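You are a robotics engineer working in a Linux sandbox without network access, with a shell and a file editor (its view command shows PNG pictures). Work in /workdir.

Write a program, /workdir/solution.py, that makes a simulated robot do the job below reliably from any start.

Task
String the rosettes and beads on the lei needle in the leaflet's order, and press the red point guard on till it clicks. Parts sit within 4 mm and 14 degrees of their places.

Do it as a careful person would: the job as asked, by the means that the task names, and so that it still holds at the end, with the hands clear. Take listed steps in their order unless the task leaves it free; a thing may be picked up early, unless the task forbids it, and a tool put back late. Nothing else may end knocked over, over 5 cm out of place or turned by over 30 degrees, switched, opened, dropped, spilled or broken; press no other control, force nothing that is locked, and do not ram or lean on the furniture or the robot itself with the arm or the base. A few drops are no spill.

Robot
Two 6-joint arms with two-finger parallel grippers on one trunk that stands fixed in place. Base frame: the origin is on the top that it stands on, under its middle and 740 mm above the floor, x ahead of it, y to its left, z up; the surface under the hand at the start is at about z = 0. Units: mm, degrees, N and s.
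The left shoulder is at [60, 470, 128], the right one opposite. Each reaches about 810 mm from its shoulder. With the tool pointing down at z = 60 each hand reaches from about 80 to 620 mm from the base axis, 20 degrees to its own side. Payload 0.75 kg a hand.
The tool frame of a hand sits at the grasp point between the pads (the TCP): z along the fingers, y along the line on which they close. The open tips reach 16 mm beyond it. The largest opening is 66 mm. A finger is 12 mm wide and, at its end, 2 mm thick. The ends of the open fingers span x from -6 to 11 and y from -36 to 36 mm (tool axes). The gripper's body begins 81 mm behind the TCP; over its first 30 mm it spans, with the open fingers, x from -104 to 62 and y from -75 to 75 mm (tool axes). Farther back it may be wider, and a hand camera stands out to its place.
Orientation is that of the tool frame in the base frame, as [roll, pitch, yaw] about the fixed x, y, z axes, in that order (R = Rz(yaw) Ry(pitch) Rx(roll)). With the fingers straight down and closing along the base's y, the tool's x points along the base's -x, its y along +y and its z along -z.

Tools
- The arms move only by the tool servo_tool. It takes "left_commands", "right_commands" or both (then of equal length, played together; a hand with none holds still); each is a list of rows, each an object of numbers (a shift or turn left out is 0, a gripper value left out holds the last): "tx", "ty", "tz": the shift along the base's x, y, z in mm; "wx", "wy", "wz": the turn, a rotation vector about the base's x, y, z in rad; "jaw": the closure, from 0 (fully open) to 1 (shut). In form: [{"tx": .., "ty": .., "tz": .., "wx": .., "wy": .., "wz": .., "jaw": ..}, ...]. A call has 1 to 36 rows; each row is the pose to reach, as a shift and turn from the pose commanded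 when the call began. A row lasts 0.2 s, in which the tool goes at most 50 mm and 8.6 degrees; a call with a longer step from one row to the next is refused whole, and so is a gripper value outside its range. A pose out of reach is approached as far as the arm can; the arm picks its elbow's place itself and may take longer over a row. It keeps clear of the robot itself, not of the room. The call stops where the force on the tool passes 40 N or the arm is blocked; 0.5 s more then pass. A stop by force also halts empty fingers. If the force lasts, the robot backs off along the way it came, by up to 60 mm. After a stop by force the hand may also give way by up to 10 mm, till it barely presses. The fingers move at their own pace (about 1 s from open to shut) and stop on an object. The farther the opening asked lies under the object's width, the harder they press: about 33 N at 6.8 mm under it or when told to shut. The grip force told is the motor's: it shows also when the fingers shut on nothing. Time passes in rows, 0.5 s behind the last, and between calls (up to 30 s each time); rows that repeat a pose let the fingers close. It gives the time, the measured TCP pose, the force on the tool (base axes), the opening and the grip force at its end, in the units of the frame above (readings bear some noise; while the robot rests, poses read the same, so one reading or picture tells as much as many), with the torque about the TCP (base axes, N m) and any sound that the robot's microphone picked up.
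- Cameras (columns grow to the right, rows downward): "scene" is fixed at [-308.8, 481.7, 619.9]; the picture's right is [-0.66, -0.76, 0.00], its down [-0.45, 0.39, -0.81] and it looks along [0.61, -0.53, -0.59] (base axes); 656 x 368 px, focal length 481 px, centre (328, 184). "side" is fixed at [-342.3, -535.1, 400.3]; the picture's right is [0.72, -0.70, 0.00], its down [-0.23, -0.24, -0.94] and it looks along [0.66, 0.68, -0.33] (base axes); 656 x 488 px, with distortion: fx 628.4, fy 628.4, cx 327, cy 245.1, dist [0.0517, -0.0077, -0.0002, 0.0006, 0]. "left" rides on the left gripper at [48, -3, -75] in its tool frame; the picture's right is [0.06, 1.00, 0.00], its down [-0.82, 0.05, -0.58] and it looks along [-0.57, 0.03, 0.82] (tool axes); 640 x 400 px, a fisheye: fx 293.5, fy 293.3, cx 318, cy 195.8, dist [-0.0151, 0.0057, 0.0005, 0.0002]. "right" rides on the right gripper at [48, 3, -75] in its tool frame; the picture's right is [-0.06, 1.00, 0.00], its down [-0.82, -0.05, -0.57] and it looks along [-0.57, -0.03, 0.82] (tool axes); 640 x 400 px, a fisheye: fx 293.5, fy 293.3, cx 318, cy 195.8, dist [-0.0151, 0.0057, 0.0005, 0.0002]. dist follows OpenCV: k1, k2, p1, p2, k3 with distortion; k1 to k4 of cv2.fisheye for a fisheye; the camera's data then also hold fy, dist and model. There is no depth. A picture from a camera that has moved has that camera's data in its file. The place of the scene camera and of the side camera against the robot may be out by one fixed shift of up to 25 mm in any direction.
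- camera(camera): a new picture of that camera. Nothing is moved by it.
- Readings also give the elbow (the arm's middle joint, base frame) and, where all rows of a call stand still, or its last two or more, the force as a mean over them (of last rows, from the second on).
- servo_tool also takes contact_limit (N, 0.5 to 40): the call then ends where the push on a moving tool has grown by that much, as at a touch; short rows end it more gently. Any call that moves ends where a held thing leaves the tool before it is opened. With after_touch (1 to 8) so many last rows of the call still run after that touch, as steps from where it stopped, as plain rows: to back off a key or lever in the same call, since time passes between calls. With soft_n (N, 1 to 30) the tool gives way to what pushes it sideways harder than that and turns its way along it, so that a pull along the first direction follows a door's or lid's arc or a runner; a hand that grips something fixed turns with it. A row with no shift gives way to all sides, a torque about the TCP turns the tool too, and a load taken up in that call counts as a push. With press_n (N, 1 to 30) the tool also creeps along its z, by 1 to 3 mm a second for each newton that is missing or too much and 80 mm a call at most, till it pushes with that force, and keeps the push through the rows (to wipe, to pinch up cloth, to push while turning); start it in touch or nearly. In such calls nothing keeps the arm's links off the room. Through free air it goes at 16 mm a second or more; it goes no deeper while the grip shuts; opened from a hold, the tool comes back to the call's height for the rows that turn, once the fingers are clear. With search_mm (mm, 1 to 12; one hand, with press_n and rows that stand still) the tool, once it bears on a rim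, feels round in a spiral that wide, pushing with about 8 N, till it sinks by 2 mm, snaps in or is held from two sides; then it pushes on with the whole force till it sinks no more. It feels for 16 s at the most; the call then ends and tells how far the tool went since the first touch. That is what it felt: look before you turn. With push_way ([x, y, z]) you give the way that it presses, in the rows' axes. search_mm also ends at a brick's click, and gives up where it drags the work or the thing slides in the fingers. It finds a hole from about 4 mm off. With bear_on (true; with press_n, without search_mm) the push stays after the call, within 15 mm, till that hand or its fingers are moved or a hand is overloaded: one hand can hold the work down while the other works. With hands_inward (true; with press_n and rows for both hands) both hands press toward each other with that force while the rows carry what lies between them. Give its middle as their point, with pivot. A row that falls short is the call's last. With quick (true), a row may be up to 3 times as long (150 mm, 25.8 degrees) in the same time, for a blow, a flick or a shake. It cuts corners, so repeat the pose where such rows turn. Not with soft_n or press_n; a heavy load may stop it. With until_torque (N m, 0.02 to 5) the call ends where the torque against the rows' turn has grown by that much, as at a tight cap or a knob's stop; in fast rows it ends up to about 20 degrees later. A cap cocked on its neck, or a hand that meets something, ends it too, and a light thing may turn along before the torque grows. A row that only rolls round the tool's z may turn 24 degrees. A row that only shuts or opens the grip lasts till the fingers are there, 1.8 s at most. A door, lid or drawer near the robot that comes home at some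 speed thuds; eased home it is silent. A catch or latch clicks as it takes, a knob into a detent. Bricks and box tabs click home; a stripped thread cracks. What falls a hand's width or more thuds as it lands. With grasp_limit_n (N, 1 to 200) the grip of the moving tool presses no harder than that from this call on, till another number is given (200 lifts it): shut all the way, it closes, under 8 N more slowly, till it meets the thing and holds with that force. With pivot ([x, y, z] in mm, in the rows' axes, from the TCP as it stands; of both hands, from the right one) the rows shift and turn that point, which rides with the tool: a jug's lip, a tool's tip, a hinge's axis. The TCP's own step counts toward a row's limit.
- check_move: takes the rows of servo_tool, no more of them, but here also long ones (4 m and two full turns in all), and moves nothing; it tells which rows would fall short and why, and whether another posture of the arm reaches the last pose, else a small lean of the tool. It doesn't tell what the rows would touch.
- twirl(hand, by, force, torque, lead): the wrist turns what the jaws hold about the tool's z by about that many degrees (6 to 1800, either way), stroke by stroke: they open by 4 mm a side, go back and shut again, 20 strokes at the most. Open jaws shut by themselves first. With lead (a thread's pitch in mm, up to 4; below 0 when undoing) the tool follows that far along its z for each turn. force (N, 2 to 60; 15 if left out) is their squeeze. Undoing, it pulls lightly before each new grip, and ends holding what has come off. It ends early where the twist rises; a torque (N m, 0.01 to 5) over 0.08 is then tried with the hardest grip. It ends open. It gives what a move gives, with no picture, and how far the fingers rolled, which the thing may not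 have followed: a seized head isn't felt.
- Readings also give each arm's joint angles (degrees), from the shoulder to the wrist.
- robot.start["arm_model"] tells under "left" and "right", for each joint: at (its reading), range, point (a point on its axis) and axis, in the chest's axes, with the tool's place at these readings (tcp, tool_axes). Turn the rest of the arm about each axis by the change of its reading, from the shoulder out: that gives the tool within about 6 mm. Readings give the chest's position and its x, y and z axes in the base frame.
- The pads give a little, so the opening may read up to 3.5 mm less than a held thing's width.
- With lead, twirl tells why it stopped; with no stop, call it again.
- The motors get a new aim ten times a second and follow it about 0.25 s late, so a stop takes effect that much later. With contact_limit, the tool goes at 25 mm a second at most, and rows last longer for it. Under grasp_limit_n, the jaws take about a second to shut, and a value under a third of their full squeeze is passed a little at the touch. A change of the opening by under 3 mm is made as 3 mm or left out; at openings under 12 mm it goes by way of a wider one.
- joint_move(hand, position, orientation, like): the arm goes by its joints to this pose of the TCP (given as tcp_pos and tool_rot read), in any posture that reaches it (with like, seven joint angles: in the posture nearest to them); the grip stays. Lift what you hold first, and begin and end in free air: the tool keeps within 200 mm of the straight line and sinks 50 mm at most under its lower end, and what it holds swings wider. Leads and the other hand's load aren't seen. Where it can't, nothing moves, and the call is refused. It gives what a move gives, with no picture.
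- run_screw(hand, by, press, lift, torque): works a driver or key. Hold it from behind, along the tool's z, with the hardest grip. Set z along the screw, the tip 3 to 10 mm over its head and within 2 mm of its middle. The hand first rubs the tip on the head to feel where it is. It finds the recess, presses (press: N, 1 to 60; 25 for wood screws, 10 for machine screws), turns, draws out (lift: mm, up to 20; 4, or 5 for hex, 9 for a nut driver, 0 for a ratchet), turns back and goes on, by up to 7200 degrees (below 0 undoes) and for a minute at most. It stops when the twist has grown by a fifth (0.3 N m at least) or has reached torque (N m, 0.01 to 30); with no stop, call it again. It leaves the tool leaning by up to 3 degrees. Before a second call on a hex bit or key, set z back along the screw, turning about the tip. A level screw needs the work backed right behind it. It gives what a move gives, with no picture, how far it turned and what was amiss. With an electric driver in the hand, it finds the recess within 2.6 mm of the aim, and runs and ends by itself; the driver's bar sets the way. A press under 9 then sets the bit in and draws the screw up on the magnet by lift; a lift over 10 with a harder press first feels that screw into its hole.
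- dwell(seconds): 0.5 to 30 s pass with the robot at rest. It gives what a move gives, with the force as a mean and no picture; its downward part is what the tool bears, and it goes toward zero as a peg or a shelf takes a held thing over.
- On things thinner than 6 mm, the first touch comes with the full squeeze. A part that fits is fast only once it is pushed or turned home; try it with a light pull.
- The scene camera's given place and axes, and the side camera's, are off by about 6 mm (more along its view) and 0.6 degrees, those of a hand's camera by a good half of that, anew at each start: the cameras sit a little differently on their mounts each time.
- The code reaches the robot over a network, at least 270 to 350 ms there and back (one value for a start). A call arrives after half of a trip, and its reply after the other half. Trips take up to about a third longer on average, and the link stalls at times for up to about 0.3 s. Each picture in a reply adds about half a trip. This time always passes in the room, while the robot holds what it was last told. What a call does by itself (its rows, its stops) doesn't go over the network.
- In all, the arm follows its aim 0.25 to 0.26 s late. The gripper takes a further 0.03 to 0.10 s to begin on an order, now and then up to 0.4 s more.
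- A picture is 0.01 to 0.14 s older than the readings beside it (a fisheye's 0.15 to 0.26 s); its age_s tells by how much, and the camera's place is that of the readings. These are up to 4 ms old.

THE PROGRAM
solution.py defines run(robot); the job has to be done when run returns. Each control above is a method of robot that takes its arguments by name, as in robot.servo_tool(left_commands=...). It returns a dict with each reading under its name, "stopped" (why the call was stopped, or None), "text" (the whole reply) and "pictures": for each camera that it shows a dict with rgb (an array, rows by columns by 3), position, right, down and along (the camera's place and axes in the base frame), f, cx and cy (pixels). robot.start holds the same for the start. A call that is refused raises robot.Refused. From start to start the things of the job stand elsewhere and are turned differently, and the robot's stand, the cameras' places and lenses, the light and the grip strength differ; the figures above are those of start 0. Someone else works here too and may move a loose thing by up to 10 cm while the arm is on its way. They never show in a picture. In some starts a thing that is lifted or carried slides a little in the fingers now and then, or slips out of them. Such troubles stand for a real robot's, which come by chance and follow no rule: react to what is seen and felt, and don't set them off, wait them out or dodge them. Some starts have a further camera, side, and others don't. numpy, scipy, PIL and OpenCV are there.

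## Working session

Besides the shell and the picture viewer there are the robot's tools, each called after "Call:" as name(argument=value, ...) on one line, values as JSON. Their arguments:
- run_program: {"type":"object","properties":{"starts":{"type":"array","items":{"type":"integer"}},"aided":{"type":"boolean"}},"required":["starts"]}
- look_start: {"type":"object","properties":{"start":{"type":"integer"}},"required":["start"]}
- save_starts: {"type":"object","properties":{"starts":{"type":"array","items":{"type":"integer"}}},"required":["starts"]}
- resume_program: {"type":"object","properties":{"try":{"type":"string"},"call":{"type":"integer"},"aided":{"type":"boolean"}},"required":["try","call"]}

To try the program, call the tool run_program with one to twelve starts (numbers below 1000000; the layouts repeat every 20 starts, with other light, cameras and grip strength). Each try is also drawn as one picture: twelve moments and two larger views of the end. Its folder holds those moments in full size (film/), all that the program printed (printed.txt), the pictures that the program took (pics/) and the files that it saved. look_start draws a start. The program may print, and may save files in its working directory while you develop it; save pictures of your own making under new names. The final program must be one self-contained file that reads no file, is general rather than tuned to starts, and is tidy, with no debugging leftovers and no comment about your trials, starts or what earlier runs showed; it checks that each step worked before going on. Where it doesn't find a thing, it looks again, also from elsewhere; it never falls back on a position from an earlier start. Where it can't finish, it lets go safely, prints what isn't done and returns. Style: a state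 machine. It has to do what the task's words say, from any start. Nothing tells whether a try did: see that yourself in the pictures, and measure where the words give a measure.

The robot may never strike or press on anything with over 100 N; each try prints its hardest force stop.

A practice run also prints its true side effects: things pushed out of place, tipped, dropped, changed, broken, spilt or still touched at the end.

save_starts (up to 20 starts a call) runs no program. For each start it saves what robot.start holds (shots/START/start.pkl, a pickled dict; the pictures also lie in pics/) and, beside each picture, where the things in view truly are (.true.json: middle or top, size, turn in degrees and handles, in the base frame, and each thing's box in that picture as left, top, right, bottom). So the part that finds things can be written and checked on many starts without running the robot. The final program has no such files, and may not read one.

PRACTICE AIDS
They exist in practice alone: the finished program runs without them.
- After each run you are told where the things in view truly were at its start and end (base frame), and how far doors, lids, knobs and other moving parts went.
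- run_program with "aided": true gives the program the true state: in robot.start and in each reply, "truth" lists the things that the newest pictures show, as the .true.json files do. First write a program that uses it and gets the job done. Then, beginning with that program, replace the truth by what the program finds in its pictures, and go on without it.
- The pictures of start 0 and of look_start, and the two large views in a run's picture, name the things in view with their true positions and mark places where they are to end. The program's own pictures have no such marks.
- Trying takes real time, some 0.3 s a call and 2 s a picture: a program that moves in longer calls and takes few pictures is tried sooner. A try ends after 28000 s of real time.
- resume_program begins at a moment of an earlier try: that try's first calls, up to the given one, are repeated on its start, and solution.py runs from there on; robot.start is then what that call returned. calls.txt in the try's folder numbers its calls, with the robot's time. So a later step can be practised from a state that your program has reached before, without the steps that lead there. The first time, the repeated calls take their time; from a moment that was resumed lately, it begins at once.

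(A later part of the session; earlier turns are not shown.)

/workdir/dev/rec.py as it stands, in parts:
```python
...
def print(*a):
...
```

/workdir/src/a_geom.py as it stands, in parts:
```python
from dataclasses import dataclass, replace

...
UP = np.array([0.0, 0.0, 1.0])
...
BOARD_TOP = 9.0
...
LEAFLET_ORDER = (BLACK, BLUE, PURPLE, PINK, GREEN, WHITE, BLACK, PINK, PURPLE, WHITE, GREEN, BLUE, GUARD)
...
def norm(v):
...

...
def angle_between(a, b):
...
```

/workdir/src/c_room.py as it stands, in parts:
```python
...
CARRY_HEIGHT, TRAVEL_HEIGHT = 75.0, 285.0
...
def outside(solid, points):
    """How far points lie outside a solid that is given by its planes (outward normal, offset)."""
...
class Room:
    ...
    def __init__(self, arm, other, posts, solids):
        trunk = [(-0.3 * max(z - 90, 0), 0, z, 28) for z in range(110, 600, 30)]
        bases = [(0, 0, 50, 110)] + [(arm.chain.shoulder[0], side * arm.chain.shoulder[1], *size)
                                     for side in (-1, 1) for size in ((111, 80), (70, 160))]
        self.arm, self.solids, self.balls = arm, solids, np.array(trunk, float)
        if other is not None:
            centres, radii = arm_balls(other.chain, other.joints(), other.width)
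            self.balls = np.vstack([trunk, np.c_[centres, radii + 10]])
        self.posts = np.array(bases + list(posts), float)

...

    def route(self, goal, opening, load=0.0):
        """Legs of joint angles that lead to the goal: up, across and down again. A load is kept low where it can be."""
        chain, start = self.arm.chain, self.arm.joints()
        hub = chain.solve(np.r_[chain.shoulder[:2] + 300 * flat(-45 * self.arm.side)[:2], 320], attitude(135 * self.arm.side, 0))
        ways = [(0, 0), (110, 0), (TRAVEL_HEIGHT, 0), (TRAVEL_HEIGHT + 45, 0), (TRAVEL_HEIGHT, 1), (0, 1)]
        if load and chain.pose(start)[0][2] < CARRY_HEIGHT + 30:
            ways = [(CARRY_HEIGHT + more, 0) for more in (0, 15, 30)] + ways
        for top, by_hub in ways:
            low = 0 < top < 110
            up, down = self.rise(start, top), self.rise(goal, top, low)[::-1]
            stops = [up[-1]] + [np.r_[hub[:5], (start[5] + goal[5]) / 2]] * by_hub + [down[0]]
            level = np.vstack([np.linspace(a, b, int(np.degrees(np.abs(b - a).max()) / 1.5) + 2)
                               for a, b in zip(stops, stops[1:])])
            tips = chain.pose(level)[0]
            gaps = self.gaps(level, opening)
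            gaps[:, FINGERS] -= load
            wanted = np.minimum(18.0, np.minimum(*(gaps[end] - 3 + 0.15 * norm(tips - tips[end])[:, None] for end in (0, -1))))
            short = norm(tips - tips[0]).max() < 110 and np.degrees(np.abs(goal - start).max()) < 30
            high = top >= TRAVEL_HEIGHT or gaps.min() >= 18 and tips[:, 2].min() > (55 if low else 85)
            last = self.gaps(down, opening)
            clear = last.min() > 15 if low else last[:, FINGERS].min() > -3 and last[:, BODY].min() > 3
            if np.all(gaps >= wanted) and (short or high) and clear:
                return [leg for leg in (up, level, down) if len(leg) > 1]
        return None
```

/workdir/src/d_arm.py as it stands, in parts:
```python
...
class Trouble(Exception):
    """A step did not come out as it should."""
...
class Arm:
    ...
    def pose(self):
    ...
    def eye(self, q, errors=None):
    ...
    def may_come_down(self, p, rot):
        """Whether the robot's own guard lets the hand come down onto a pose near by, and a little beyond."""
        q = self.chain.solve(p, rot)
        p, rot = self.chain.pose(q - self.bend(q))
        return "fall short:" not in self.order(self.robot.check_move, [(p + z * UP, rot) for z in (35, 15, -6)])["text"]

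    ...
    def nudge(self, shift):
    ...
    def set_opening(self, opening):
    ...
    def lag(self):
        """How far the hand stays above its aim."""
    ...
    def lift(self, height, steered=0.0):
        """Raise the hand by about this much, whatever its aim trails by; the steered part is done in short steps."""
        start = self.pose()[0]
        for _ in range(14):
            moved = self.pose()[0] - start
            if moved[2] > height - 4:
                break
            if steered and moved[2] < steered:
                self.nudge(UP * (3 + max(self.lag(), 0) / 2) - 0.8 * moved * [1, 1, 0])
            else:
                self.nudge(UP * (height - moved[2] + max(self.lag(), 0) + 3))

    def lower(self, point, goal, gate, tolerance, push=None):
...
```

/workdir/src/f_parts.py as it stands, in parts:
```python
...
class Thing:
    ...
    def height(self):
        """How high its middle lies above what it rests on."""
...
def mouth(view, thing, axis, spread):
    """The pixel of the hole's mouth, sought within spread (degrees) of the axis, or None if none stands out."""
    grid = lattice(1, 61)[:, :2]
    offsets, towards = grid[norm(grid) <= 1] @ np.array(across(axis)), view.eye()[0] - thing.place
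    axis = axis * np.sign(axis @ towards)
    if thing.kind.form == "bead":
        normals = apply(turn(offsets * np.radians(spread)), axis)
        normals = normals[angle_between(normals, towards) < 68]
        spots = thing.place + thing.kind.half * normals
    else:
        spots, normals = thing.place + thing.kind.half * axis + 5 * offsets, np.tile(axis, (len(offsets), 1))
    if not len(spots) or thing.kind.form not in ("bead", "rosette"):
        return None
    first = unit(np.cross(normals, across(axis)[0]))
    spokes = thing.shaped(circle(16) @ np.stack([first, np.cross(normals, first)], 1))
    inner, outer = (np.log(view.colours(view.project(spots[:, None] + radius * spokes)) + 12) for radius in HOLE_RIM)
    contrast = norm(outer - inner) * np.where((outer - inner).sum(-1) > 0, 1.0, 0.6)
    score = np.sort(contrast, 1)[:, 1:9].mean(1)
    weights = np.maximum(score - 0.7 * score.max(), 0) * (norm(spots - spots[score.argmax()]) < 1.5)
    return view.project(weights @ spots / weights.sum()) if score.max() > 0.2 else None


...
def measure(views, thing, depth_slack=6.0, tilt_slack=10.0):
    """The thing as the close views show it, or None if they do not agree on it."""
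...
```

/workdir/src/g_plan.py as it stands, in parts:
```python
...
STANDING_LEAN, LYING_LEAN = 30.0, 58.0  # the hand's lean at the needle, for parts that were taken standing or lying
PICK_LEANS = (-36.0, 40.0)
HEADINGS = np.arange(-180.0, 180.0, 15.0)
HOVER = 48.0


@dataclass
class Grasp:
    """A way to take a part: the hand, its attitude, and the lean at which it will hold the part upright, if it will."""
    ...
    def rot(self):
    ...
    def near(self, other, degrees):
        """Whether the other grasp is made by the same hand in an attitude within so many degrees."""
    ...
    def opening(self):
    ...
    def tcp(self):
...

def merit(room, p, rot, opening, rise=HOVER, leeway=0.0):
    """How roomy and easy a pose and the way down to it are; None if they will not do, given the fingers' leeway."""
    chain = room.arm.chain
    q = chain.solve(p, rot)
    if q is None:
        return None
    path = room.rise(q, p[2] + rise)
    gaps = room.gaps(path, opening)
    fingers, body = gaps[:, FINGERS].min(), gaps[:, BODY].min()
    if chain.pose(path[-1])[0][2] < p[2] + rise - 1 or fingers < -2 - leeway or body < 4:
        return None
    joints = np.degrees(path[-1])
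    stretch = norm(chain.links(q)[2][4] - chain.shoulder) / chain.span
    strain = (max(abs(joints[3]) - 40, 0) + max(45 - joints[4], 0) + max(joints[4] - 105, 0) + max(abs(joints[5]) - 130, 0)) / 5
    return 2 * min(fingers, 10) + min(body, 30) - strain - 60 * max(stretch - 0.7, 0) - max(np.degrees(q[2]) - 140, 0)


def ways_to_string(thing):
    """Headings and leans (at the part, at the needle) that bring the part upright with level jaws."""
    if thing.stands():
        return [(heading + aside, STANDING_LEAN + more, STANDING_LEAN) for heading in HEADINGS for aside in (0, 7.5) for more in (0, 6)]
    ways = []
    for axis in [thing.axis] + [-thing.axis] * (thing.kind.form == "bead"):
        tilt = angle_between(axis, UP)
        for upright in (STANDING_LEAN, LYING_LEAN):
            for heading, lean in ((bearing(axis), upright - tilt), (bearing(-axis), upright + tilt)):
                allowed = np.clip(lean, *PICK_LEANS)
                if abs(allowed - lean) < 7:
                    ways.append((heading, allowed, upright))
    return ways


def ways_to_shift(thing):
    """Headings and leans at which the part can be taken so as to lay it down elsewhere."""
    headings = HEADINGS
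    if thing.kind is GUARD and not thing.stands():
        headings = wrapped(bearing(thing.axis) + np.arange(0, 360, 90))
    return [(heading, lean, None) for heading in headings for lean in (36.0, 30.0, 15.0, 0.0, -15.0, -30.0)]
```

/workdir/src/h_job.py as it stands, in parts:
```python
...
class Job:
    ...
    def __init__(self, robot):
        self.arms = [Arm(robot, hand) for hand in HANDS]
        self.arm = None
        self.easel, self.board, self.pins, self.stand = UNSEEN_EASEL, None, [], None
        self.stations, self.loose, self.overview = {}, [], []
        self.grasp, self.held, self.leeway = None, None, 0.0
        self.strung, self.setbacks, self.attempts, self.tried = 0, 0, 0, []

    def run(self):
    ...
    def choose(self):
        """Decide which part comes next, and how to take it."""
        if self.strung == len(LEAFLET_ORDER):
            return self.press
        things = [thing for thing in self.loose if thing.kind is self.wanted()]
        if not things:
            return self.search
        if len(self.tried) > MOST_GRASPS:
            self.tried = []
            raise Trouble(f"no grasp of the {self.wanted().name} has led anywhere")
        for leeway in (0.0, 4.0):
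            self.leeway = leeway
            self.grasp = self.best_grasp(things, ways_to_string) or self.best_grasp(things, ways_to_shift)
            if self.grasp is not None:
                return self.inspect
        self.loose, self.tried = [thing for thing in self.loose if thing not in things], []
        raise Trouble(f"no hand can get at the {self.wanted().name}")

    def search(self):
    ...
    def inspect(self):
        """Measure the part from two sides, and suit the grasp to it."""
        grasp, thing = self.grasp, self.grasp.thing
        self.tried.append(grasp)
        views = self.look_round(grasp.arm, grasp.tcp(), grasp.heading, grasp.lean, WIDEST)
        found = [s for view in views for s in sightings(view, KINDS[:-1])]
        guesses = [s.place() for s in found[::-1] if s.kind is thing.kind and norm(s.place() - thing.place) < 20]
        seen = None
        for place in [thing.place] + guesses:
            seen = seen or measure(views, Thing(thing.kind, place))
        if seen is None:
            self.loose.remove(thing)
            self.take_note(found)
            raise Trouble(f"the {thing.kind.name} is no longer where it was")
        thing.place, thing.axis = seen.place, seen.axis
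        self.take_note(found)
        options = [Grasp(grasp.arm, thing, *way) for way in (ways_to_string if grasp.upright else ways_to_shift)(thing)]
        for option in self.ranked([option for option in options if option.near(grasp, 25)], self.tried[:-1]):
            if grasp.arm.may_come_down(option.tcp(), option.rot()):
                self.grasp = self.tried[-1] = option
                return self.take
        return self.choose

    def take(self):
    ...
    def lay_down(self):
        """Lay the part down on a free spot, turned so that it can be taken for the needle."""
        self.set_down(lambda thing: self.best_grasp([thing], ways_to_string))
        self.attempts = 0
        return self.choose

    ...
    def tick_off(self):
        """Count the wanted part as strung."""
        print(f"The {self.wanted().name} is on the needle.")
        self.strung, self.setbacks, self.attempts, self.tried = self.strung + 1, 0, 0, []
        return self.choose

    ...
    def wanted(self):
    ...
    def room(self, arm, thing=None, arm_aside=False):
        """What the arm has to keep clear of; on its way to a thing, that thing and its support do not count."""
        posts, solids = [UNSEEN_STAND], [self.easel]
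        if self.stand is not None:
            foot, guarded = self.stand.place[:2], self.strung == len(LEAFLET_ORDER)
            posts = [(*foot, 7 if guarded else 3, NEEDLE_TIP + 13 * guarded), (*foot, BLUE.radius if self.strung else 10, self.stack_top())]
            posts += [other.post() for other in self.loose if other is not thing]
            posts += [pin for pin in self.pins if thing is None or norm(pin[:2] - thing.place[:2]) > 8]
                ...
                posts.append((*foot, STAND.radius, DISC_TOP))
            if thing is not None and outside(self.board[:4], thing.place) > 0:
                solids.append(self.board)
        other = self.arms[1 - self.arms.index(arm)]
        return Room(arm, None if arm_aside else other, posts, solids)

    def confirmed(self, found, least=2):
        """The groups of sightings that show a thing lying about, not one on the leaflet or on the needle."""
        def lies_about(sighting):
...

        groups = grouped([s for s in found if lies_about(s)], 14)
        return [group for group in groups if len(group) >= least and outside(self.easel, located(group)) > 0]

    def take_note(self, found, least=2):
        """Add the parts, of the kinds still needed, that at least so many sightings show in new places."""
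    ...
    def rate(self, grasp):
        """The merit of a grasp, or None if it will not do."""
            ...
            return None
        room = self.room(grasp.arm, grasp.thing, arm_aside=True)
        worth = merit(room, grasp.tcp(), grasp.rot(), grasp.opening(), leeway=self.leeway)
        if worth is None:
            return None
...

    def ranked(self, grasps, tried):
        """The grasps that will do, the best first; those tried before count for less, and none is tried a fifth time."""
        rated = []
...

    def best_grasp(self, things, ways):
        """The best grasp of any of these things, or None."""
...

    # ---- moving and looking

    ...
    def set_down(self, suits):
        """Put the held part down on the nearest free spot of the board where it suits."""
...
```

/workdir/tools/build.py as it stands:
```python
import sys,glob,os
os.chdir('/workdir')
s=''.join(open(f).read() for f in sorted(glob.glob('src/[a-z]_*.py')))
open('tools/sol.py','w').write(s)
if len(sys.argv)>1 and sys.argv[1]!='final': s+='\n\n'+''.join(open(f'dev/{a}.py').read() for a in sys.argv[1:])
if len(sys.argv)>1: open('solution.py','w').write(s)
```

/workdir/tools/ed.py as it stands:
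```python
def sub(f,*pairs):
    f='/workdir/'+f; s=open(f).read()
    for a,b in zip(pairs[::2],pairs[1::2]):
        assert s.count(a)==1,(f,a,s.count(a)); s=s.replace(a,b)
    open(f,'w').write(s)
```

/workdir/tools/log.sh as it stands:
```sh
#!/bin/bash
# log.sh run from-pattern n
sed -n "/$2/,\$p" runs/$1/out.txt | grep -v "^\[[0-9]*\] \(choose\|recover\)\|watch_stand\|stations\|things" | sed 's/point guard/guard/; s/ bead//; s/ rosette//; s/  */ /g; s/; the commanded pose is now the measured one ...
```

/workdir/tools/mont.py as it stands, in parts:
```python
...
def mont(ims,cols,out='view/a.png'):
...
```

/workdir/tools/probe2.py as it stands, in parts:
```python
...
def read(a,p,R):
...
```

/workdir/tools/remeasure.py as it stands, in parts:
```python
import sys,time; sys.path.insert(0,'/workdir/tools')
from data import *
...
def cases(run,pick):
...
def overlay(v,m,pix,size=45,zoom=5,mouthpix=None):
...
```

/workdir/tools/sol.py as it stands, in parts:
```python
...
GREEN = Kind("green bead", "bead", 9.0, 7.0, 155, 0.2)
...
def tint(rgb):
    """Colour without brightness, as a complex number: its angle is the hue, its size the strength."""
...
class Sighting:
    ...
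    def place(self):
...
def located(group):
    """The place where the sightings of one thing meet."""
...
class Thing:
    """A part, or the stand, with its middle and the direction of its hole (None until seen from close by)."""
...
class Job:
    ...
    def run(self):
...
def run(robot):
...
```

View /workdir/view/a.png

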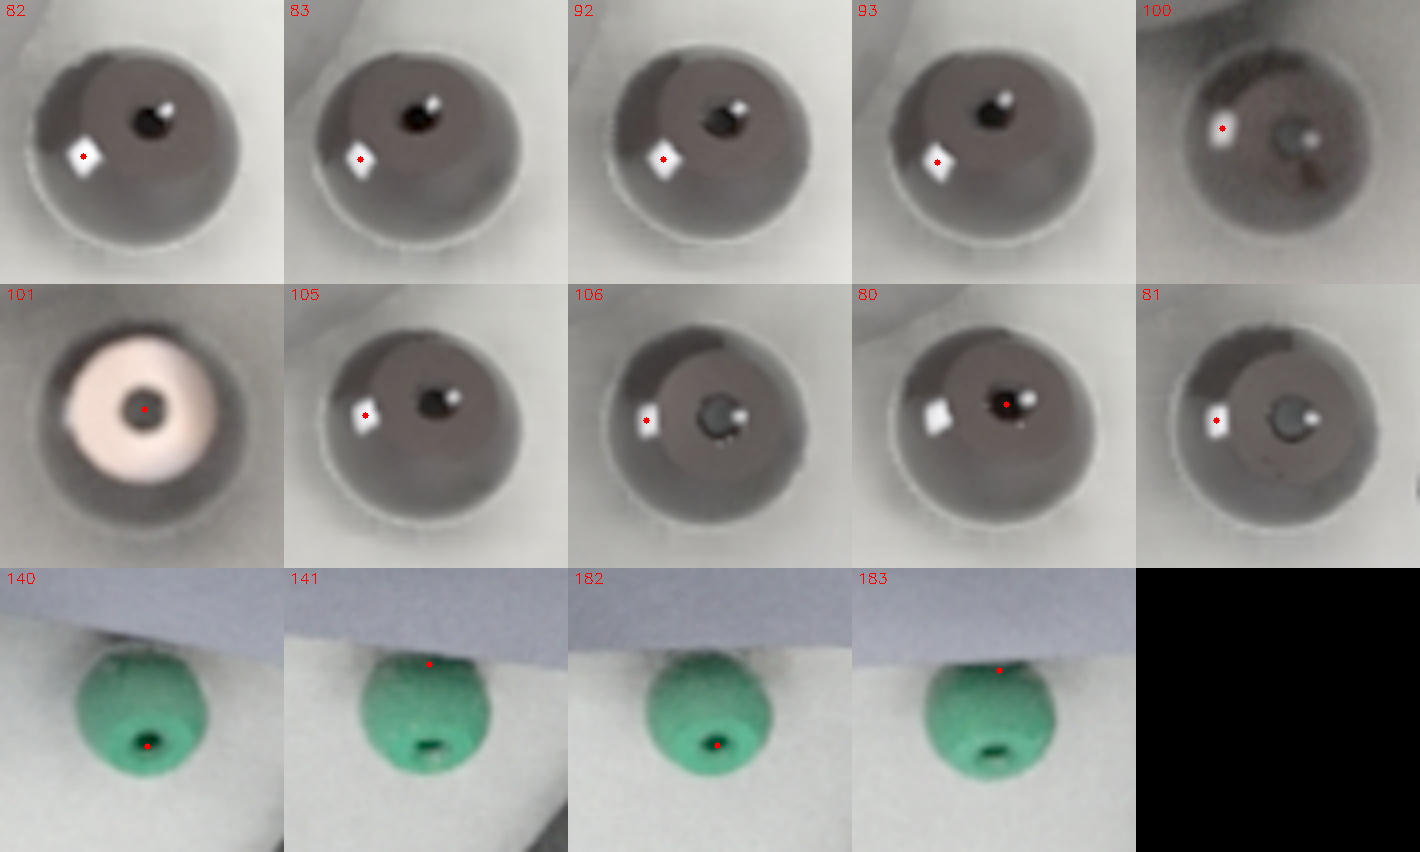

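```bash
cd /workdir && cp -r src /tmp/src_032 && cat > /tmp/ed5.py <<'E'
import sys; sys.path.insert(0,'/workdir/tools')
from ed import sub
sub('src/g_plan.py',
'def merit(room, p, rot, opening, rise=HOVER, leeway=0.0):','def merit(room, p, rot, opening, rise=HOVER):',
'''None if they will not do, given the fingers' leeway."""''','''None if they will not do."""''',
'fingers < -2 - leeway or body < 4','fingers < -6 or body < 4',
'''    return 2 * min(fingers, 10) + min(body, 30) - strain - 60 * max(stretch - 0.7, 0) - max(np.degrees(q[2]) - 140, 0)
''','''    roominess = 2 * min(fingers, 10) + min(body, 30) - 15 * max(-1 - fingers, 0)
    return roominess - strain - 60 * max(stretch - 0.7, 0) - max(np.degrees(q[2]) - 140, 0)
''',
'''HEADINGS = np.arange(-180.0, 180.0, 15.0)
HOVER = 48.0
''','''HEADINGS = np.arange(-180.0, 180.0, 15.0)
FINE_HEADINGS = np.arange(-180.0, 180.0, 7.5)
HOVER = 48.0
''',
'''        return [(heading + aside, STANDING_LEAN + more, STANDING_LEAN) for heading in HEADINGS for aside in (0, 7.5) for more in (0, 6)]
''','''        return [(heading, STANDING_LEAN + more, STANDING_LEAN) for heading in FINE_HEADINGS for more in (0, 6)]
''',
'''    headings = HEADINGS
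    if thing''','''    headings = FINE_HEADINGS
    if thing''',
'(36.0, 30.0, 15.0, 0.0, -15.0, -30.0)]','(36.0, 30.0, 22.0, 15.0, 0.0, -15.0, -24.0, -30.0)]')
sub('src/c_room.py',
'''        bases = [(0, 0, 50, 110)] + [(arm.chain.shoulder[0], side * arm.chain.shoulder[1], *size)
                                     for side in (-1, 1) for size in ((111, 80), (70, 160))]
''','''        bases = [(0, 0, 56, 45), (0, 0, 50, 110)] + [(arm.chain.shoulder[0], side * arm.chain.shoulder[1], *size)
                                                     for side in (-1, 1) for size in ((119, 25), (111, 80), (70, 160))]
''',
'''    def route(self, goal''','''    def shouldered(self, q, top):
        """The joint angles at which the shoulder alone has raised the hand from q to this height."""
        path = q - np.radians(np.arange(0, 40, 2.0))[:, None] * np.eye(6)[1]
        return path[np.argmax(self.arm.chain.pose(path)[0][:, 2] > top - 15)]

    def route(self, goal''',
'''        ways = [(0, 0), (110, 0), (TRAVEL_HEIGHT, 0), (TRAVEL_HEIGHT + 45, 0), (TRAVEL_HEIGHT, 1), (0, 1)]
''','''        ways = [(0, None), (110, None), (TRAVEL_HEIGHT, None), (TRAVEL_HEIGHT + 45, None), (TRAVEL_HEIGHT, "shoulder"),
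                (TRAVEL_HEIGHT + 90, "shoulder"), (TRAVEL_HEIGHT, "hub"), (0, "hub")]
''',
'''            ways = [(CARRY_HEIGHT + more, 0) for more in (0, 15, 30)] + ways
        for top, by_hub in ways:
''','''            ways = [(CARRY_HEIGHT + more, None) for more in (0, 15, 30)] + ways
        for top, detour in ways:
''',
'''            stops = [up[-1]] + [np.r_[hub[:5], (start[5] + goal[5]) / 2]] * by_hub + [down[0]]
''','''            stops = [np.r_[hub[:5], (start[5] + goal[5]) / 2]] if detour == "hub" else []
            if detour is not None:
                stops = [self.shouldered(up[-1], top), *stops, self.shouldered(down[0], top)]
            stops = [up[-1], *stops, down[0]]
''')
sub('src/d_arm.py',
'''        """Raise the hand by about this much, whatever its aim trails by; the steered part is done in short steps."""
        start = self.pose()[0]
        for _ in range(14):
            moved = self.pose()[0] - start
            if moved[2] > height - 4:
                break
            if steered and moved[2] < steered:
                self.nudge(UP * (3 + max(self.lag(), 0) / 2) - 0.8 * moved * [1, 1, 0])
            else:
                self.nudge(UP * (height - moved[2] + max(self.lag(), 0) + 3))
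''','''        """Raise the hand by about this much, or as far as it reaches; the steered part is done in short steps."""
        start = self.pose()[0]
        with suppress(OutOfReach):
            for _ in range(14):
                moved = self.pose()[0] - start
                if moved[2] > height - 4:
                    break
                if steered and moved[2] < steered:
                    self.nudge(UP * (3 + max(self.lag(), 0) / 2) - 0.8 * moved * [1, 1, 0])
                else:
                    self.nudge(UP * (height - moved[2] + max(self.lag(), 0) + 3))
''',
'''lets the hand come down onto a pose near by, and a little beyond."""''','''lets the hand, as open as it is now, come down onto a pose near by."""''')
sub('src/a_geom.py','from dataclasses import','from contextlib import suppress\nfrom dataclasses import')
sub('src/f_parts.py',
'''    contrast = norm(outer - inner) * np.where((outer - inner).sum(-1) > 0, 1.0, 0.6)
''','''    seen_through = 0.4 * (angle_between(normals, towards) < 30)  # elsewhere a bright spot is a highlight
    contrast = norm(outer - inner) * np.where((outer - inner).sum(-1) > 0, 1.0, seen_through[:, None])
''')
sub('src/h_job.py',
'''        self.grasp, self.held, self.leeway = None, None, 0.0
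        self.strung, self.setbacks, self.attempts, self.tried = 0, 0, 0, []
''','''        self.grasp = self.held = None
        self.strung, self.setbacks, self.attempts = 0, 0, 0
        self.tried, self.refused = [], []
''',
'''            self.tried = []
            raise Trouble(f"no grasp''','''            self.tried, self.refused = [], []
            raise Trouble(f"no grasp''',
'''        for leeway in (0.0, 4.0):
            self.leeway = leeway
            self.grasp = self.best_grasp(things, ways_to_string) or self.best_grasp(things, ways_to_shift)
            if self.grasp is not None:
                return self.inspect
        self.loose, self.tried = [thing for thing in self.loose if thing not in things], []
        raise Trouble(f"no hand can get at the {self.wanted().name}")
''','''        options = self.options(things, self.tried)
        if not options:
            self.loose, self.tried, self.refused = [thing for thing in self.loose if thing not in things], [], []
            raise Trouble(f"no hand can get at the {self.wanted().name}")
        self.grasp = options[0][1]
        return self.inspect
''',
'''        options = [Grasp(grasp.arm, thing, *way) for way in (ways_to_string if grasp.upright else ways_to_shift)(thing)]
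        for option in self.ranked([option for option in options if option.near(grasp, 25)], self.tried[:-1]):
            if grasp.arm.may_come_down(option.tcp(), option.rot()):
                self.grasp = self.tried[-1] = option
                return self.take
        return self.choose
''','''        options = self.options([thing], self.tried[:-1])
        for option in (option for worth, option in options if option.near(grasp, 25) and worth > options[0][0] - 30):
            if abs(option.arm.width - option.opening()) > 3:
                option.arm.set_opening(option.opening())
            if option.arm.may_come_down(option.tcp(), option.rot()):
                self.grasp = self.tried[-1] = option
                return self.take
            self.refused.append(option)
        return self.choose
''',
'''        self.set_down(lambda thing: self.best_grasp([thing], ways_to_string))
''','''        self.set_down(lambda thing: any(worth > -5 for worth, _ in self.rated([thing], ways_to_string, [])))
''',
'''        self.strung, self.setbacks, self.attempts, self.tried = self.strung + 1, 0, 0, []
''','''        self.strung, self.setbacks, self.attempts = self.strung + 1, 0, 0
        self.tried, self.refused = [], []
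        self.loose = [thing for thing in self.loose if thing.kind in LEAFLET_ORDER[self.strung:]]
''',
'''            if thing is not None and outside(self.board[:4], thing.place) > 0:
                solids.append(self.board)
''','''            if thing is not None:
                solids += self.board_beside(thing)
''',
'''    def confirmed(self''','''    def board_beside(self, thing):
        """The board, drawn back so far that a thing on the table lies beside it; nothing if the thing is on the board."""
        beyond = self.board[:4, :3] @ thing.place - self.board[:4, 3]
        if beyond.max() < (-12 if thing.place[2] < thing.height() + BOARD_TOP / 2 else 0):
            return []
        board = self.board.copy()
        board[beyond.argmax(), 3] -= max(thing.kind.radius + 2 - beyond.max(), 0)
        return [board]

    def confirmed(self''',
'''        return [group for group in groups if len(group) >= least and outside(self.easel, located(group)) > 0]
''','''        return [group for group in groups
                if len(group) >= least and outside(self.easel, located(group)) > max(group[0].kind.radius - 14, 0)]
''',
'''        room = self.room(grasp.arm, grasp.thing, arm_aside=True)
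        worth = merit(room, grasp.tcp(), grasp.rot(), grasp.opening(), leeway=self.leeway)
''','''        worth = merit(self.room(grasp.arm, grasp.thing, arm_aside=True), grasp.tcp(), grasp.rot(), grasp.opening())
''')
s=open('/workdir/src/h_job.py').read()
a=s.index('    def ranked(self'); b=s.index('    # ---- moving and looking')
s=s[:a]+'''    def rated(self, things, ways, tried):
        """The grasps that will do, with their worth; those tried before count for less, and none is tried a fifth time."""
        for thing in things:
            here, refused = ([other for other in grasps if norm(other.thing.place - thing.place) < 16] for grasps in (tried, self.refused))
            for grasp in (Grasp(arm, thing, *way) for arm in self.arms for way in ways(thing)):
                alike, same = (sum(grasp.near(other, degrees) for other in here) for degrees in (20, 4))
                if alike < 4 and not any(grasp.near(other, 4) for other in refused) and (worth := self.rate(grasp)) is not None:
                    yield worth - 3 * len(here) - 12 * alike - 8 * same, grasp

    def options(self, things, tried):
        """Rated grasps of these things, the best first; where none is good, those that only move the part count too."""
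        options = list(self.rated(things, ways_to_string, tried))
        if not any(worth > 0 for worth, _ in options):
            cost = 45 + 10 * sum(not grasp.upright for grasp in tried)
            options += [(worth - cost, grasp) for worth, grasp in self.rated(things, ways_to_shift, tried)]
        return sorted(options, key=lambda option: -option[0])

'''+s[b:]
open('/workdir/src/h_job.py','w').write(s)
E
python3 /tmp/ed5.py && python3 tools/build.py && cat tools/remeasure.py
```

```text
import sys,time; sys.path.insert(0,'/workdir/tools')
from data import *
import pickle
def records(run):
    M=[]
    with open(rundir(run)+'/meas.pkl','rb') as f:
        while True:
            try: M.append(pickle.load(f))
            except EOFError: break
    return M
_ag=sol.agrees
def _agrees(t, ev):
    measure.info = max(misfit(t, e) for e in ev), [len(e[1]) for e in ev], [e[2] is not None for e in ev], [e[1] for e in ev], [e[2] for e in ev]
    return _ag(t, ev)
sol.agrees=_agrees
K={k.name:k for k in KINDS}
def cases(run,pick):
    r,arms,V=load(run,calibrated=True)
    for idx,name,place,axis,a,who,res,info in records(run):
        if pick(name,who,axis):
            vs=[V[i] for i in idx]
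            T=[t for t in vs[-1].truth or [] if name in t['name']]
            t=min(T,key=lambda t:norm(np.array(t['centre'])-place)) if T else None
            yield vs,Thing(K[name],place,axis,pinch=a[-1]),a[:-1],t,res,info
def overlay(v,m,pix,size=45,zoom=5,mouthpix=None):
    c=v.project(m.place); M=np.array([[zoom,0,size*zoom-c[0]*zoom],[0,zoom,size*zoom-c[1]*zoom]],float)
    im=cv2.warpAffine(bgr(v),M,(2*size*zoom,)*2,flags=cv2.INTER_CUBIC); f=lambda p:(np.asarray(p)@M[:,:2].T+M[:,2]).astype(np.int32)
    cv2.polylines(im,[f(silhouette(v,m)[0])],True,(0,255,0),1)
    for p in f(pix): cv2.circle(im,tuple(map(int,p)),1,(255,255,0),-1)
    a,b=f(v.project(np.array([m.place,m.place+m.axis*m.kind.half]))); cv2.line(im,tuple(map(int,a)),tuple(map(int,b)),(0,255,255),1)
    if mouthpix is not None: cv2.circle(im,tuple(map(int,f(mouthpix))),3,(255,0,0),1)
    return label(im,v.index)
```

```bash
cd /workdir && python3 - <<'E'
import sys; sys.path.insert(0,'/workdir/tools')
from ed import sub
sub('src/f_parts.py','''    seen_through = 0.4 * (angle_between(normals, towards) < 30)  # elsewhere a bright spot is a highlight
    contrast = norm(outer - inner) * np.where((outer - inner).sum(-1) > 0, 1.0, seen_through[:, None])
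''','''    highlight = (thing.kind.form == "bead") & (angle_between(normals, towards) > 30)  # no light comes through the hole
    contrast = norm(outer - inner) * np.where((outer - inner).sum(-1) > 0, 1.0, 0.5 * ~highlight[:, None])
''')
E
python3 tools/build.py; cat > /tmp/reg.py <<'E'
import sys; sys.path.insert(0,'/workdir/tools')
from remeasure import *
from multiprocessing import Pool
def terr(axis,t):
    a=angle_between(axis,UP); return abs(min(a,180-a)-min(t['tilt'],180-t['tilt']))
def one(run):
    out=[]
    for vs,thing,a,t,res,info in cases(run,lambda n,w,ax:'bead' in n and (w.startswith('inspect') or 'check_hold' in w)):
        if t is None or norm(np.array(t['centre'])-thing.place)>25: continue
        m=measure(vs,thing,*a)
        out.append((run[-2:],[v.index for v in vs],thing.kind.name[:5],len(vs),res and terr(res[1],t),m and terr(m.axis,t),res and m and norm(res[0]-m.place)))
    return out
runs=[os.path.basename(d) for d in sorted(glob.glob('/workdir/runs/03[02]_*'))]
with Pool(4) as p: O=sum(p.map(one,runs),[])
for n in (2,1):
    S=[o for o in O if o[3]==n]; print(n,len(S),'none old/new',sum(o[4] is None for o in S),sum(o[5] is None for o in S),'bad old/new',sum((o[4] or 0)>10 for o in S),sum((o[5] or 0)>10 for o in S))
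for o in O:
    if (o[4] is None)!=(o[5] is None) or (o[4] or 0)>10 or (o[5] or 0)>10: print(o[:3],[x and round(x,1) for x in o[4:]])
E
nproc; time python3 /tmp/reg.py
```

```text
2
2 275 none old/new 10 10 bad old/new 12 6
1 209 none old/new 0 0 bad old/new 18 19
('37', [83, 84], 'black') [np.float64(41.1), np.float64(40.1), np.float64(0.6)]
('37', [87], 'black') [np.float64(47.4), np.float64(46.4), np.float64(0.0)]
('37', [88], 'black') [np.float64(42.0), np.float64(41.9), np.float64(0.0)]
('37', [89], 'black') [np.float64(41.7), np.float64(41.7), np.float64(0.0)]
('37', [91], 'black') [np.float64(41.7), np.float64(41.3), np.float64(0.0)]
('37', [92], 'black') [np.float64(41.5), np.float64(41.3), np.float64(0.0)]
('37', [93], 'black') [np.float64(41.6), np.float64(41.5), np.float64(0.0)]
('37', [95], 'black') [np.float64(42.0), np.float64(41.5), np.float64(0.0)]
('37', [96], 'black') [np.float64(41.8), np.float64(41.7), np.float64(0.0)]
('37', [97], 'black') [np.float64(41.4), np.float64(22.8), np.float64(0.1)]
('37', [99], 'black') [np.float64(40.3), np.float64(40.2), np.float64(0.0)]
('37', [100], 'black') [np.float64(41.7), np.float64(41.6), np.float64(0.0)]
('37', [101], 'black') [np.float64(40.0), np.float64(21.3), np.float64(0.1)]
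('37', [103], 'black') [np.float64(29.1), np.float64(28.8), np.float64(0.0)]
('37', [104], 'black') [np.float64(28.1), np.float64(27.9), np.float64(0.0)]
('37', [105], 'black') [np.float64(34.8), np.float64(43.2), np.float64(0.1)]
('37', [107], 'black') [np.float64(41.8), np.float64(41.3), np.float64(0.0)]
('37', [108], 'black') [np.float64(35.1), np.float64(46.3), np.float64(0.1)]
('37', [109], 'black') [np.float64(42.9), np.float64(42.4), np.float64(0.0)]
('37', [110, 111], 'black') [np.float64(35.3), np.float64(23.3), np.float64(0.1)]
('39', [82, 83], 'black') [None, np.float64(2.7), None]
('39', [82, 83], 'black') [np.float64(53.0), np.float64(2.8), np.float64(0.4)]
('39', [92, 93], 'black') [np.float64(52.9), np.float64(3.3), np.float64(0.5)]
('39', [100, 101], 'black') [np.float64(55.4), np.float64(2.2), np.float64(0.7)]
('39', [105, 106], 'black') [np.float64(55.2), np.float64(1.9), np.float64(0.0)]
('39', [113, 114], 'black') [np.float64(51.0), np.float64(3.4), np.float64(0.1)]
('44', [140, 141], 'green') [np.float64(47.4), np.float64(47.4), np.float64(0.0)]
('44', [174, 175], 'green') [np.float64(50.0), None, None]
('44', [242, 243], 'green') [np.float64(34.7), np.float64(34.7), np.float64(0.0)]
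('44', [283, 284], 'green') [np.float64(33.2), np.float64(33.1), np.float64(0.0)]
('44', [353, 354], 'green') [np.float64(34.5), np.float64(34.5), np.float64(0.0)]
('56', [54], 'purpl') [np.float64(9.7), np.float64(10.1), np.float64(0.1)]
real	1m32.409s
user	2m16.424s
sys	0m2.204s
```

```bash
cd /workdir && tools/log.sh 032_start37 "inspect 6" 16; cat > /tmp/t37.py <<'E'
import sys; sys.path.insert(0,'/workdir/tools')
from remeasure import *
ims=[]
for vs,thing,a,t,res,info in cases('032_start37',lambda n,w,ax:'black' in n and (w.startswith('inspect') or 'check_hold' in w)):
    if vs[0].index in (81,83,87,97,110):
        m=measure(vs,thing,*a)
        for v,pix,mo in zip(vs,measure.info[3],measure.info[4]):
            im=overlay(v,m,pix,size=50 if len(vs)==1 else 36,zoom=3.2 if len(vs)==1 else 4,mouthpix=mo) if 0 else overlay(v,m,pix,size=48,zoom=4,mouthpix=mo)
            ims.append((255*(im/255.)**0.6).astype(np.uint8))
mont(ims,3,'/workdir/view/a.png')
E
python3 /tmp/t37.py
```

```text
[443] inspect 6 black right h98 l30 u30.0 [279 -225 17]
 inspect v[83, 84] black: d[1.4 -1.5 3.1] tilt 4 fit 0.43 n[60, 60] m[1, 1] s0.99 | err [-2.6 2.5 -2.1] true [283 -229 22] tilt 45
 take v[85] black: d[0.3 0.2 0] tilt 6 fit 0.56 n[60] m[1] s1.00 | err [-2.3 2.6 -2.1] true [283 -229 22] tilt 45
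 lower 452-464 short 0.0 start [1 1 31] lag -3>2 entry 2.35 after 3.11 end [1.7 -0.3 0] Fz 0.5 rot 1.3
 width 25.7 squeeze 22.3 held [0.68 -0 10.4] wanted [0 0 10.53]
[471] thread 6 
 check_hold v[87] black: d[-0.5 -0.1 0.2] tilt 4 fit 0.25 n[41] m[1] s1.01 | err [-2.9 1.3 -3.2] true [213 0 242] tilt 51
 lower 473-483 short 18.9 start [4 1 50] lag -6>-1 entry 0.50 after 0.50 end [-0.3 0.2 18.9] Fz 6.3 rot 1.3
 check_hold v[88] black: d[-0 0 0.1] tilt 3 fit 0.27 n[41] m[1] s1.00 | err [-3.4 1.7 -2.5] true [208 1 242] tilt 45
 lower 487-497 short 19.3 start [-2 1 51] lag -6>-2 entry 0.80 after 0.80 end [0.8 0.2 19.3] Fz 5.2 rot 1.3
 check_hold v[89] black: d[0 0 0] tilt 3 fit 0.24 n[41] m[1] s1.00 | err [-3.3 1.2 -2.1] true [211 1 241] tilt 45
 lower 501-515 short 19.0 start [-0 1 50] lag -6>-0 entry 1.27 after 1.27 end [-1 0.8 19] Fz 5.8 rot 1.2
>>> Setback: the black does not go over the needle's point.
[519] thread 6 
 check_hold v[91] black: d[-0 -0 0] tilt 3 fit 0.17 n[41] m[1] s1.00 | err [-3.5 1.1 -1.9] true [214 -1 241] tilt 45
 lower 521-530 short 19.0 start [5 -1 50] lag -6>-1 entry 0.69 after 0.69 end [-0.5 0.5 19] Fz 6.3 rot 1.4
```

View /workdir/view/a.png

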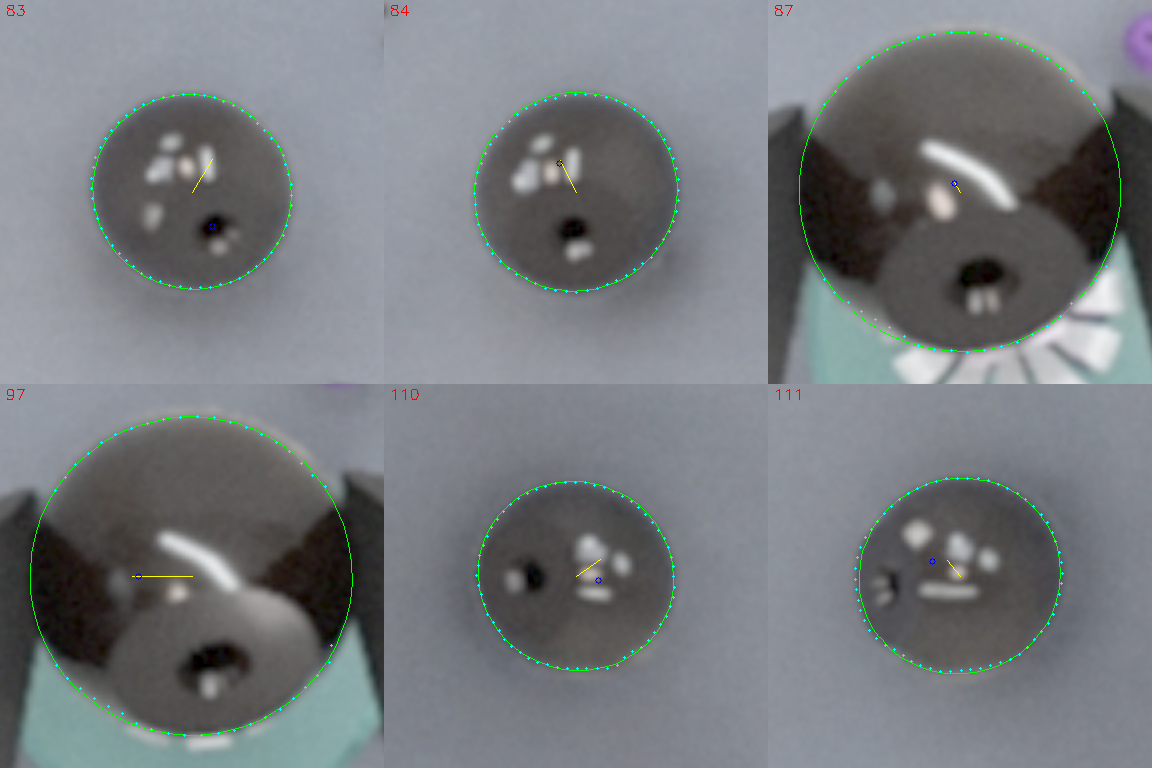

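```bash
cd /workdir && python3 - <<'E'
import sys; sys.path.insert(0,'/workdir/tools')
from ed import sub
sub('src/f_parts.py','''    highlight = (thing.kind.form == "bead") & (angle_between(normals, towards) > 30)  # no light comes through the hole
    contrast = norm(outer - inner) * np.where((outer - inner).sum(-1) > 0, 1.0, 0.5 * ~highlight[:, None])
    score = np.sort(contrast, 1)[:, 1:9].mean(1)
''','''    contrast = norm(outer - inner) * np.where((outer - inner).sum(-1) > 0, 1.0, 0.6)
    if thing.kind.form == "bead":  # its hole is darker than its body, unless seen straight through; highlights do not count
        dull = np.minimum(outer, np.median(outer, (0, 1)) + 0.15)
        contrast = np.maximum(norm(np.maximum(dull - inner, 0)), 0.4 * contrast * (angle_between(normals, towards) < 22)[:, None])
    score = np.sort(contrast, 1)[:, 1:9].mean(1)
''')
E
python3 tools/build.py; cat > /tmp/reg.py <<'E'
import sys; sys.path.insert(0,'/workdir/tools')
from remeasure import *
from multiprocessing import Pool
def terr(axis,t):
    a=angle_between(axis,UP); return float(abs(min(a,180-a)-min(t['tilt'],180-t['tilt'])))
def one(run):
    out=[]
    for vs,thing,a,t,res,info in cases(run,lambda n,w,ax:'bead' in n and (w.startswith('inspect') or 'check_hold' in w)):
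        if t is None or norm(np.array(t['centre'])-thing.place)>25: continue
        measure.info=None; m=measure(vs,thing,*a)
        out.append((run[-2:],[v.index for v in vs],thing.kind.name[:5],len(vs),res and terr(res[1],t),m and terr(m.axis,t),res and m and float(norm(res[0]-m.place)),t['tilt'],info and sum(info[2]),measure.info and sum(measure.info[2])))
    return out
runs=[os.path.basename(d) for d in sorted(glob.glob('/workdir/runs/03[02]_*')+glob.glob('/workdir/runs/025_*'))]
with Pool(2) as p: O=sum(p.map(one,runs,1),[])
for n in (2,1):
    S=[o for o in O if o[3]==n]; G=[o for o in S if o[4] is not None and o[5] is not None and o[4]<10 and o[5]<10]
    print(n,len(S),'none old/new',sum(o[4] is None for o in S),sum(o[5] is None for o in S),'bad old/new',sum((o[4] or 0)>10 for o in S),sum((o[5] or 0)>10 for o in S),'rms',[np.sqrt(np.mean([o[k]**2 for o in G])).round(2) for k in (4,5)],'mouths',sum(o[8] or 0 for o in S),sum(o[9] or 0 for o in S),'lying',sum(30<o[7]<150 for o in S))
for o in O:
    if ((o[4] is None)!=(o[5] is None) or (o[4] or 0)>10 or (o[5] or 0)>10) and not (o[0]=='37' and o[3]==1): print(o[:3],[x and round(x,1) for x in o[4:]])
E
time python3 /tmp/reg.py
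```

```text
2 346 none old/new 10 16 bad old/new 12 4 rms [np.float64(2.92), np.float64(2.71)] mouths 687 685 lying 14
1 345 none old/new 0 1 bad old/new 18 18 rms [np.float64(2.8), np.float64(2.58)] mouths 345 335 lying 18
('24', [139, 140], 'green') [8.4, None, None, 0, 2, 2]
('37', [83, 84], 'black') [41.1, 0.5, 0.2, 45, 2, 2]
('37', [110, 111], 'black') [35.3, 5.4, 0.3, 45, 2, 2]
('39', [82, 83], 'black') [None, 2.9, None, 180, 2, 2]
('39', [82, 83], 'black') [53.0, 3.0, 0.6, 180, 2, 2]
('39', [92, 93], 'black') [52.9, 3.4, 0.5, 180, 2, 2]
('39', [100, 101], 'black') [55.4, None, None, 180, 2, 2]
('39', [105, 106], 'black') [55.2, 1.5, 0.0, 180, 2, 2]
('39', [113, 114], 'black') [51.0, 3.5, 0.1, 180, 2, 2]
('44', [140, 141], 'green') [47.4, 47.4, 0.0, 0, 2, 2]
('44', [174, 175], 'green') [50.0, None, None, 0, 2, 2]
('44', [222, 223], 'green') [4.5, None, None, 0, 2, 2]
('44', [242, 243], 'green') [34.7, 34.4, 0.1, 0, 2, 2]
('44', [283, 284], 'green') [33.2, None, None, 0, 2, 2]
('44', [353, 354], 'green') [34.5, 34.5, 0.0, 0, 2, 2]
('44', [359, 360], 'green') [3.8, 45.5, 1.1, 0, 2, 2]
('44', [411, 412], 'green') [9.3, None, None, 0, 2, 2]
('44', [413, 414], 'green') [7.1, None, None, 0, 2, 2]
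('56', [54], 'purpl') [9.7, 10.3, 0.1, 2, 1, 1]
real	1m49.293s
user	2m55.546s
sys	0m2.340s
```

```bash
cd /workdir && cat > /tmp/t44.py <<'E'
import sys; sys.path.insert(0,'/workdir/tools')
from remeasure import *
ims=[]
for vs,thing,a,t,res,info in cases('032_start44',lambda n,w,ax:'green' in n and w.startswith('inspect')):
    if vs[0].index in (140,222,242,359,411):
        measure.info=None; m=measure(vs,thing,*a)
        for v,pix,mo in zip(vs,measure.info[3],measure.info[4]):
            im=overlay(v,m or Thing(GREEN,res[0],UP),pix,size=24,zoom=6,mouthpix=mo); ims.append(im)
            print(v.index,angle_between(v.eye()[0]-res[0],UP).round())
mont(ims,5,'/workdir/view/a.png')
E
python3 /tmp/t44.py | tr '\n' ';'
```

```text
140 43.0;141 54.0;222 44.0;223 55.0;242 45.0;243 56.0;359 43.0;360 57.0;411 43.0;412 55.0;
```

View /workdir/view/a.png

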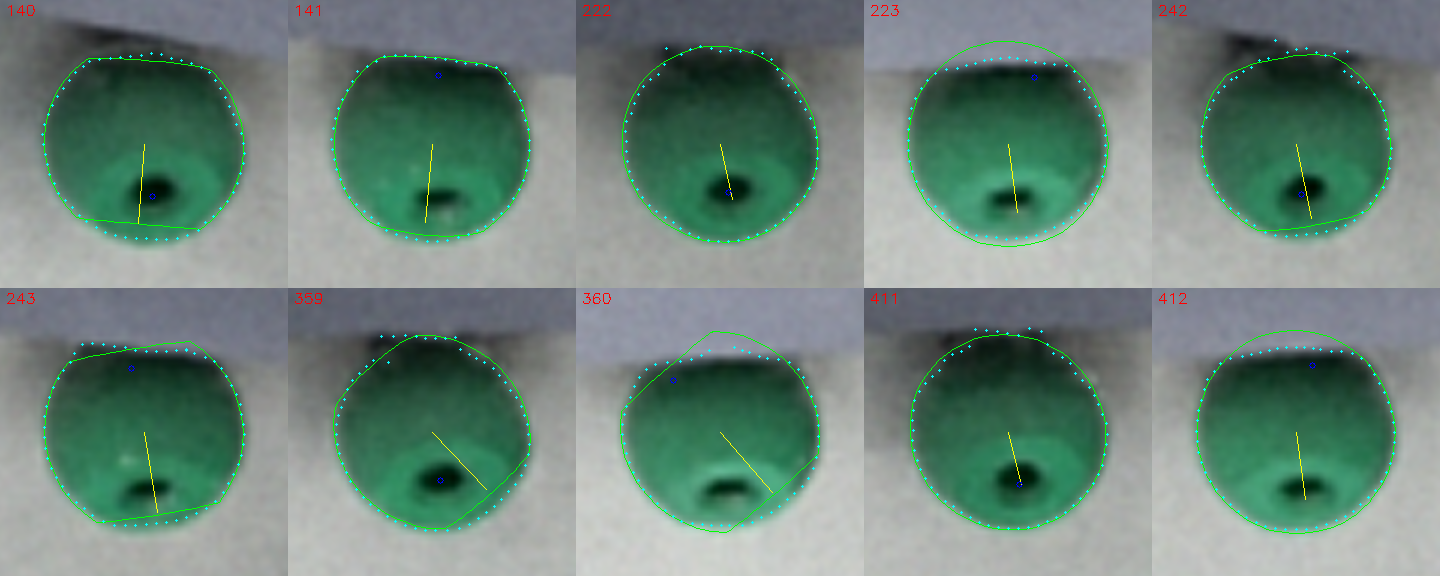

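```bash
cd /workdir && python3 - <<'E'
import sys; sys.path.insert(0,'/workdir/tools')
from ed import sub
sub('src/f_parts.py','''        dull = np.minimum(outer, np.median(outer, (0, 1)) + 0.15)
        contrast = np.maximum(norm(np.maximum(dull - inner, 0)), 0.4 * contrast * (angle_between(normals, towards) < 22)[:, None])
''','''        body = np.median(outer, (0, 1))
        darker = norm(np.maximum(np.minimum(outer, body + 0.15) - inner, 0)) * (np.abs(tint(np.exp(outer)) - tint(np.exp(body))) < 0.3)
        contrast = np.maximum(darker, 0.4 * contrast * (angle_between(normals, towards) < 22)[:, None])
''')
E
python3 tools/build.py; time python3 /tmp/reg.py
```

```text
2 346 none old/new 10 7 bad old/new 12 2 rms [np.float64(2.95), np.float64(2.72)] mouths 687 677 lying 14
1 345 none old/new 0 1 bad old/new 18 18 rms [np.float64(2.8), np.float64(2.58)] mouths 345 335 lying 18
('24', [139, 140], 'green') [8.4, None, None, 0, 2, 2]
('37', [83, 84], 'black') [41.1, 0.5, 0.2, 45, 2, 2]
('37', [110, 111], 'black') [35.3, 5.4, 0.3, 45, 2, 2]
('39', [82, 83], 'black') [None, 2.9, None, 180, 2, 2]
('39', [82, 83], 'black') [53.0, 3.0, 0.6, 180, 2, 2]
('39', [92, 93], 'black') [52.9, 3.4, 0.5, 180, 2, 2]
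('39', [100, 101], 'black') [55.4, None, None, 180, 2, 2]
('39', [105, 106], 'black') [55.2, 1.5, 0.0, 180, 2, 2]
('39', [113, 114], 'black') [51.0, 3.5, 0.1, 180, 2, 2]
('44', [140, 141], 'green') [47.4, 4.3, 1.3, 0, 2, 1]
('44', [174, 175], 'green') [50.0, 4.5, 0.1, 0, 2, 1]
('44', [182, 183], 'green') [None, 3.1, None, 0, 2, 2]
('44', [242, 243], 'green') [34.7, 6.7, 0.6, 0, 2, 1]
('44', [283, 284], 'green') [33.2, 1.6, 1.1, 0, 2, 1]
('44', [289, 290], 'green') [None, 48.9, None, 0, 2, 2]
('44', [289, 290], 'green') [None, 48.9, None, 0, 2, 2]
('44', [353, 354], 'green') [34.5, 2.6, 0.9, 0, 2, 1]
('44', [369, 370], 'green') [None, 7.8, None, 0, 2, 1]
('44', [369, 370], 'green') [None, 7.7, None, 0, 2, 1]
('44', [411, 412], 'green') [9.3, None, None, 0, 2, 2]
('56', [54], 'purpl') [9.7, 10.3, 0.1, 2, 1, 1]
real	1m50.963s
user	2m56.623s
sys	0m2.560s
```

```bash
cd /workdir && cat > /tmp/att.py <<'E'
import glob,re,collections
C=collections.Counter(); S=collections.Counter()
for f in sorted(glob.glob('/workdir/runs/03[02]_*/out.txt')+glob.glob('/workdir/runs/025_*/out.txt')):
    st=None; n=0
    for l in open(f):
        m=re.match(r'\[\d+\] (\w+) (\d+)',l)
        if m: st=m.group(1)
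        if st=='thread' and l.startswith('    lower'): n+=1
        if 'is on the needle' in l:
            C[n]+=1
            if n>2: print(f[14:25],l.strip(),n)
            n=0
        if 'Setback' in l and f[14:17]!='025' and f[14:25] not in('032_start44','032_start39','032_start56','030_start24','030_start36'): S[re.sub(r'(black|green|purple) bead|\w+ rosette|point guard|left|right','X',l.strip())[13:90]]+=1
print(C)
for k,v in S.most_common(): print(v,k)
E
python3 /tmp/att.py
```

```text
025_start21 >>> The point guard is on the needle. 3
025_start34 >>> The green bead is on the needle. 3
032_start37 >>> The black bead is on the needle. 14
032_start39 >>> The green bead is on the needle. 3
032_start44 >>> The green bead is on the needle. 3
Counter({1: 320, 2: 6, 3: 4, 14: 1})
18 the X does not go over the needle's point.
5 the X is no longer where it was.
4 the X has moved.
3 the X hand has no room to look round [311. -71.  29.].
3 the fingers met something beside the X.
3 the X is not properly between the fingers.
2 the X arm was stopped in row 6 (X hand): the held thing X the tool; the comma
1 the X arm was stopped in row 19 (X hand): the held thing X the tool; the comm
1 the X arm was stopped in row 16 (X hand): the held thing X the tool; the comm
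1 the X arm was stopped in row 7 (X hand): the held thing X the tool; the comma
1 the X arm was stopped in row 8 (X hand): the held thing X the tool; the comma
1 the X arm was stopped in row 20 (X hand): the held thing X the tool; the comm
1 the X arm was stopped in row 14 (X hand): the held thing X the tool; the comm
```

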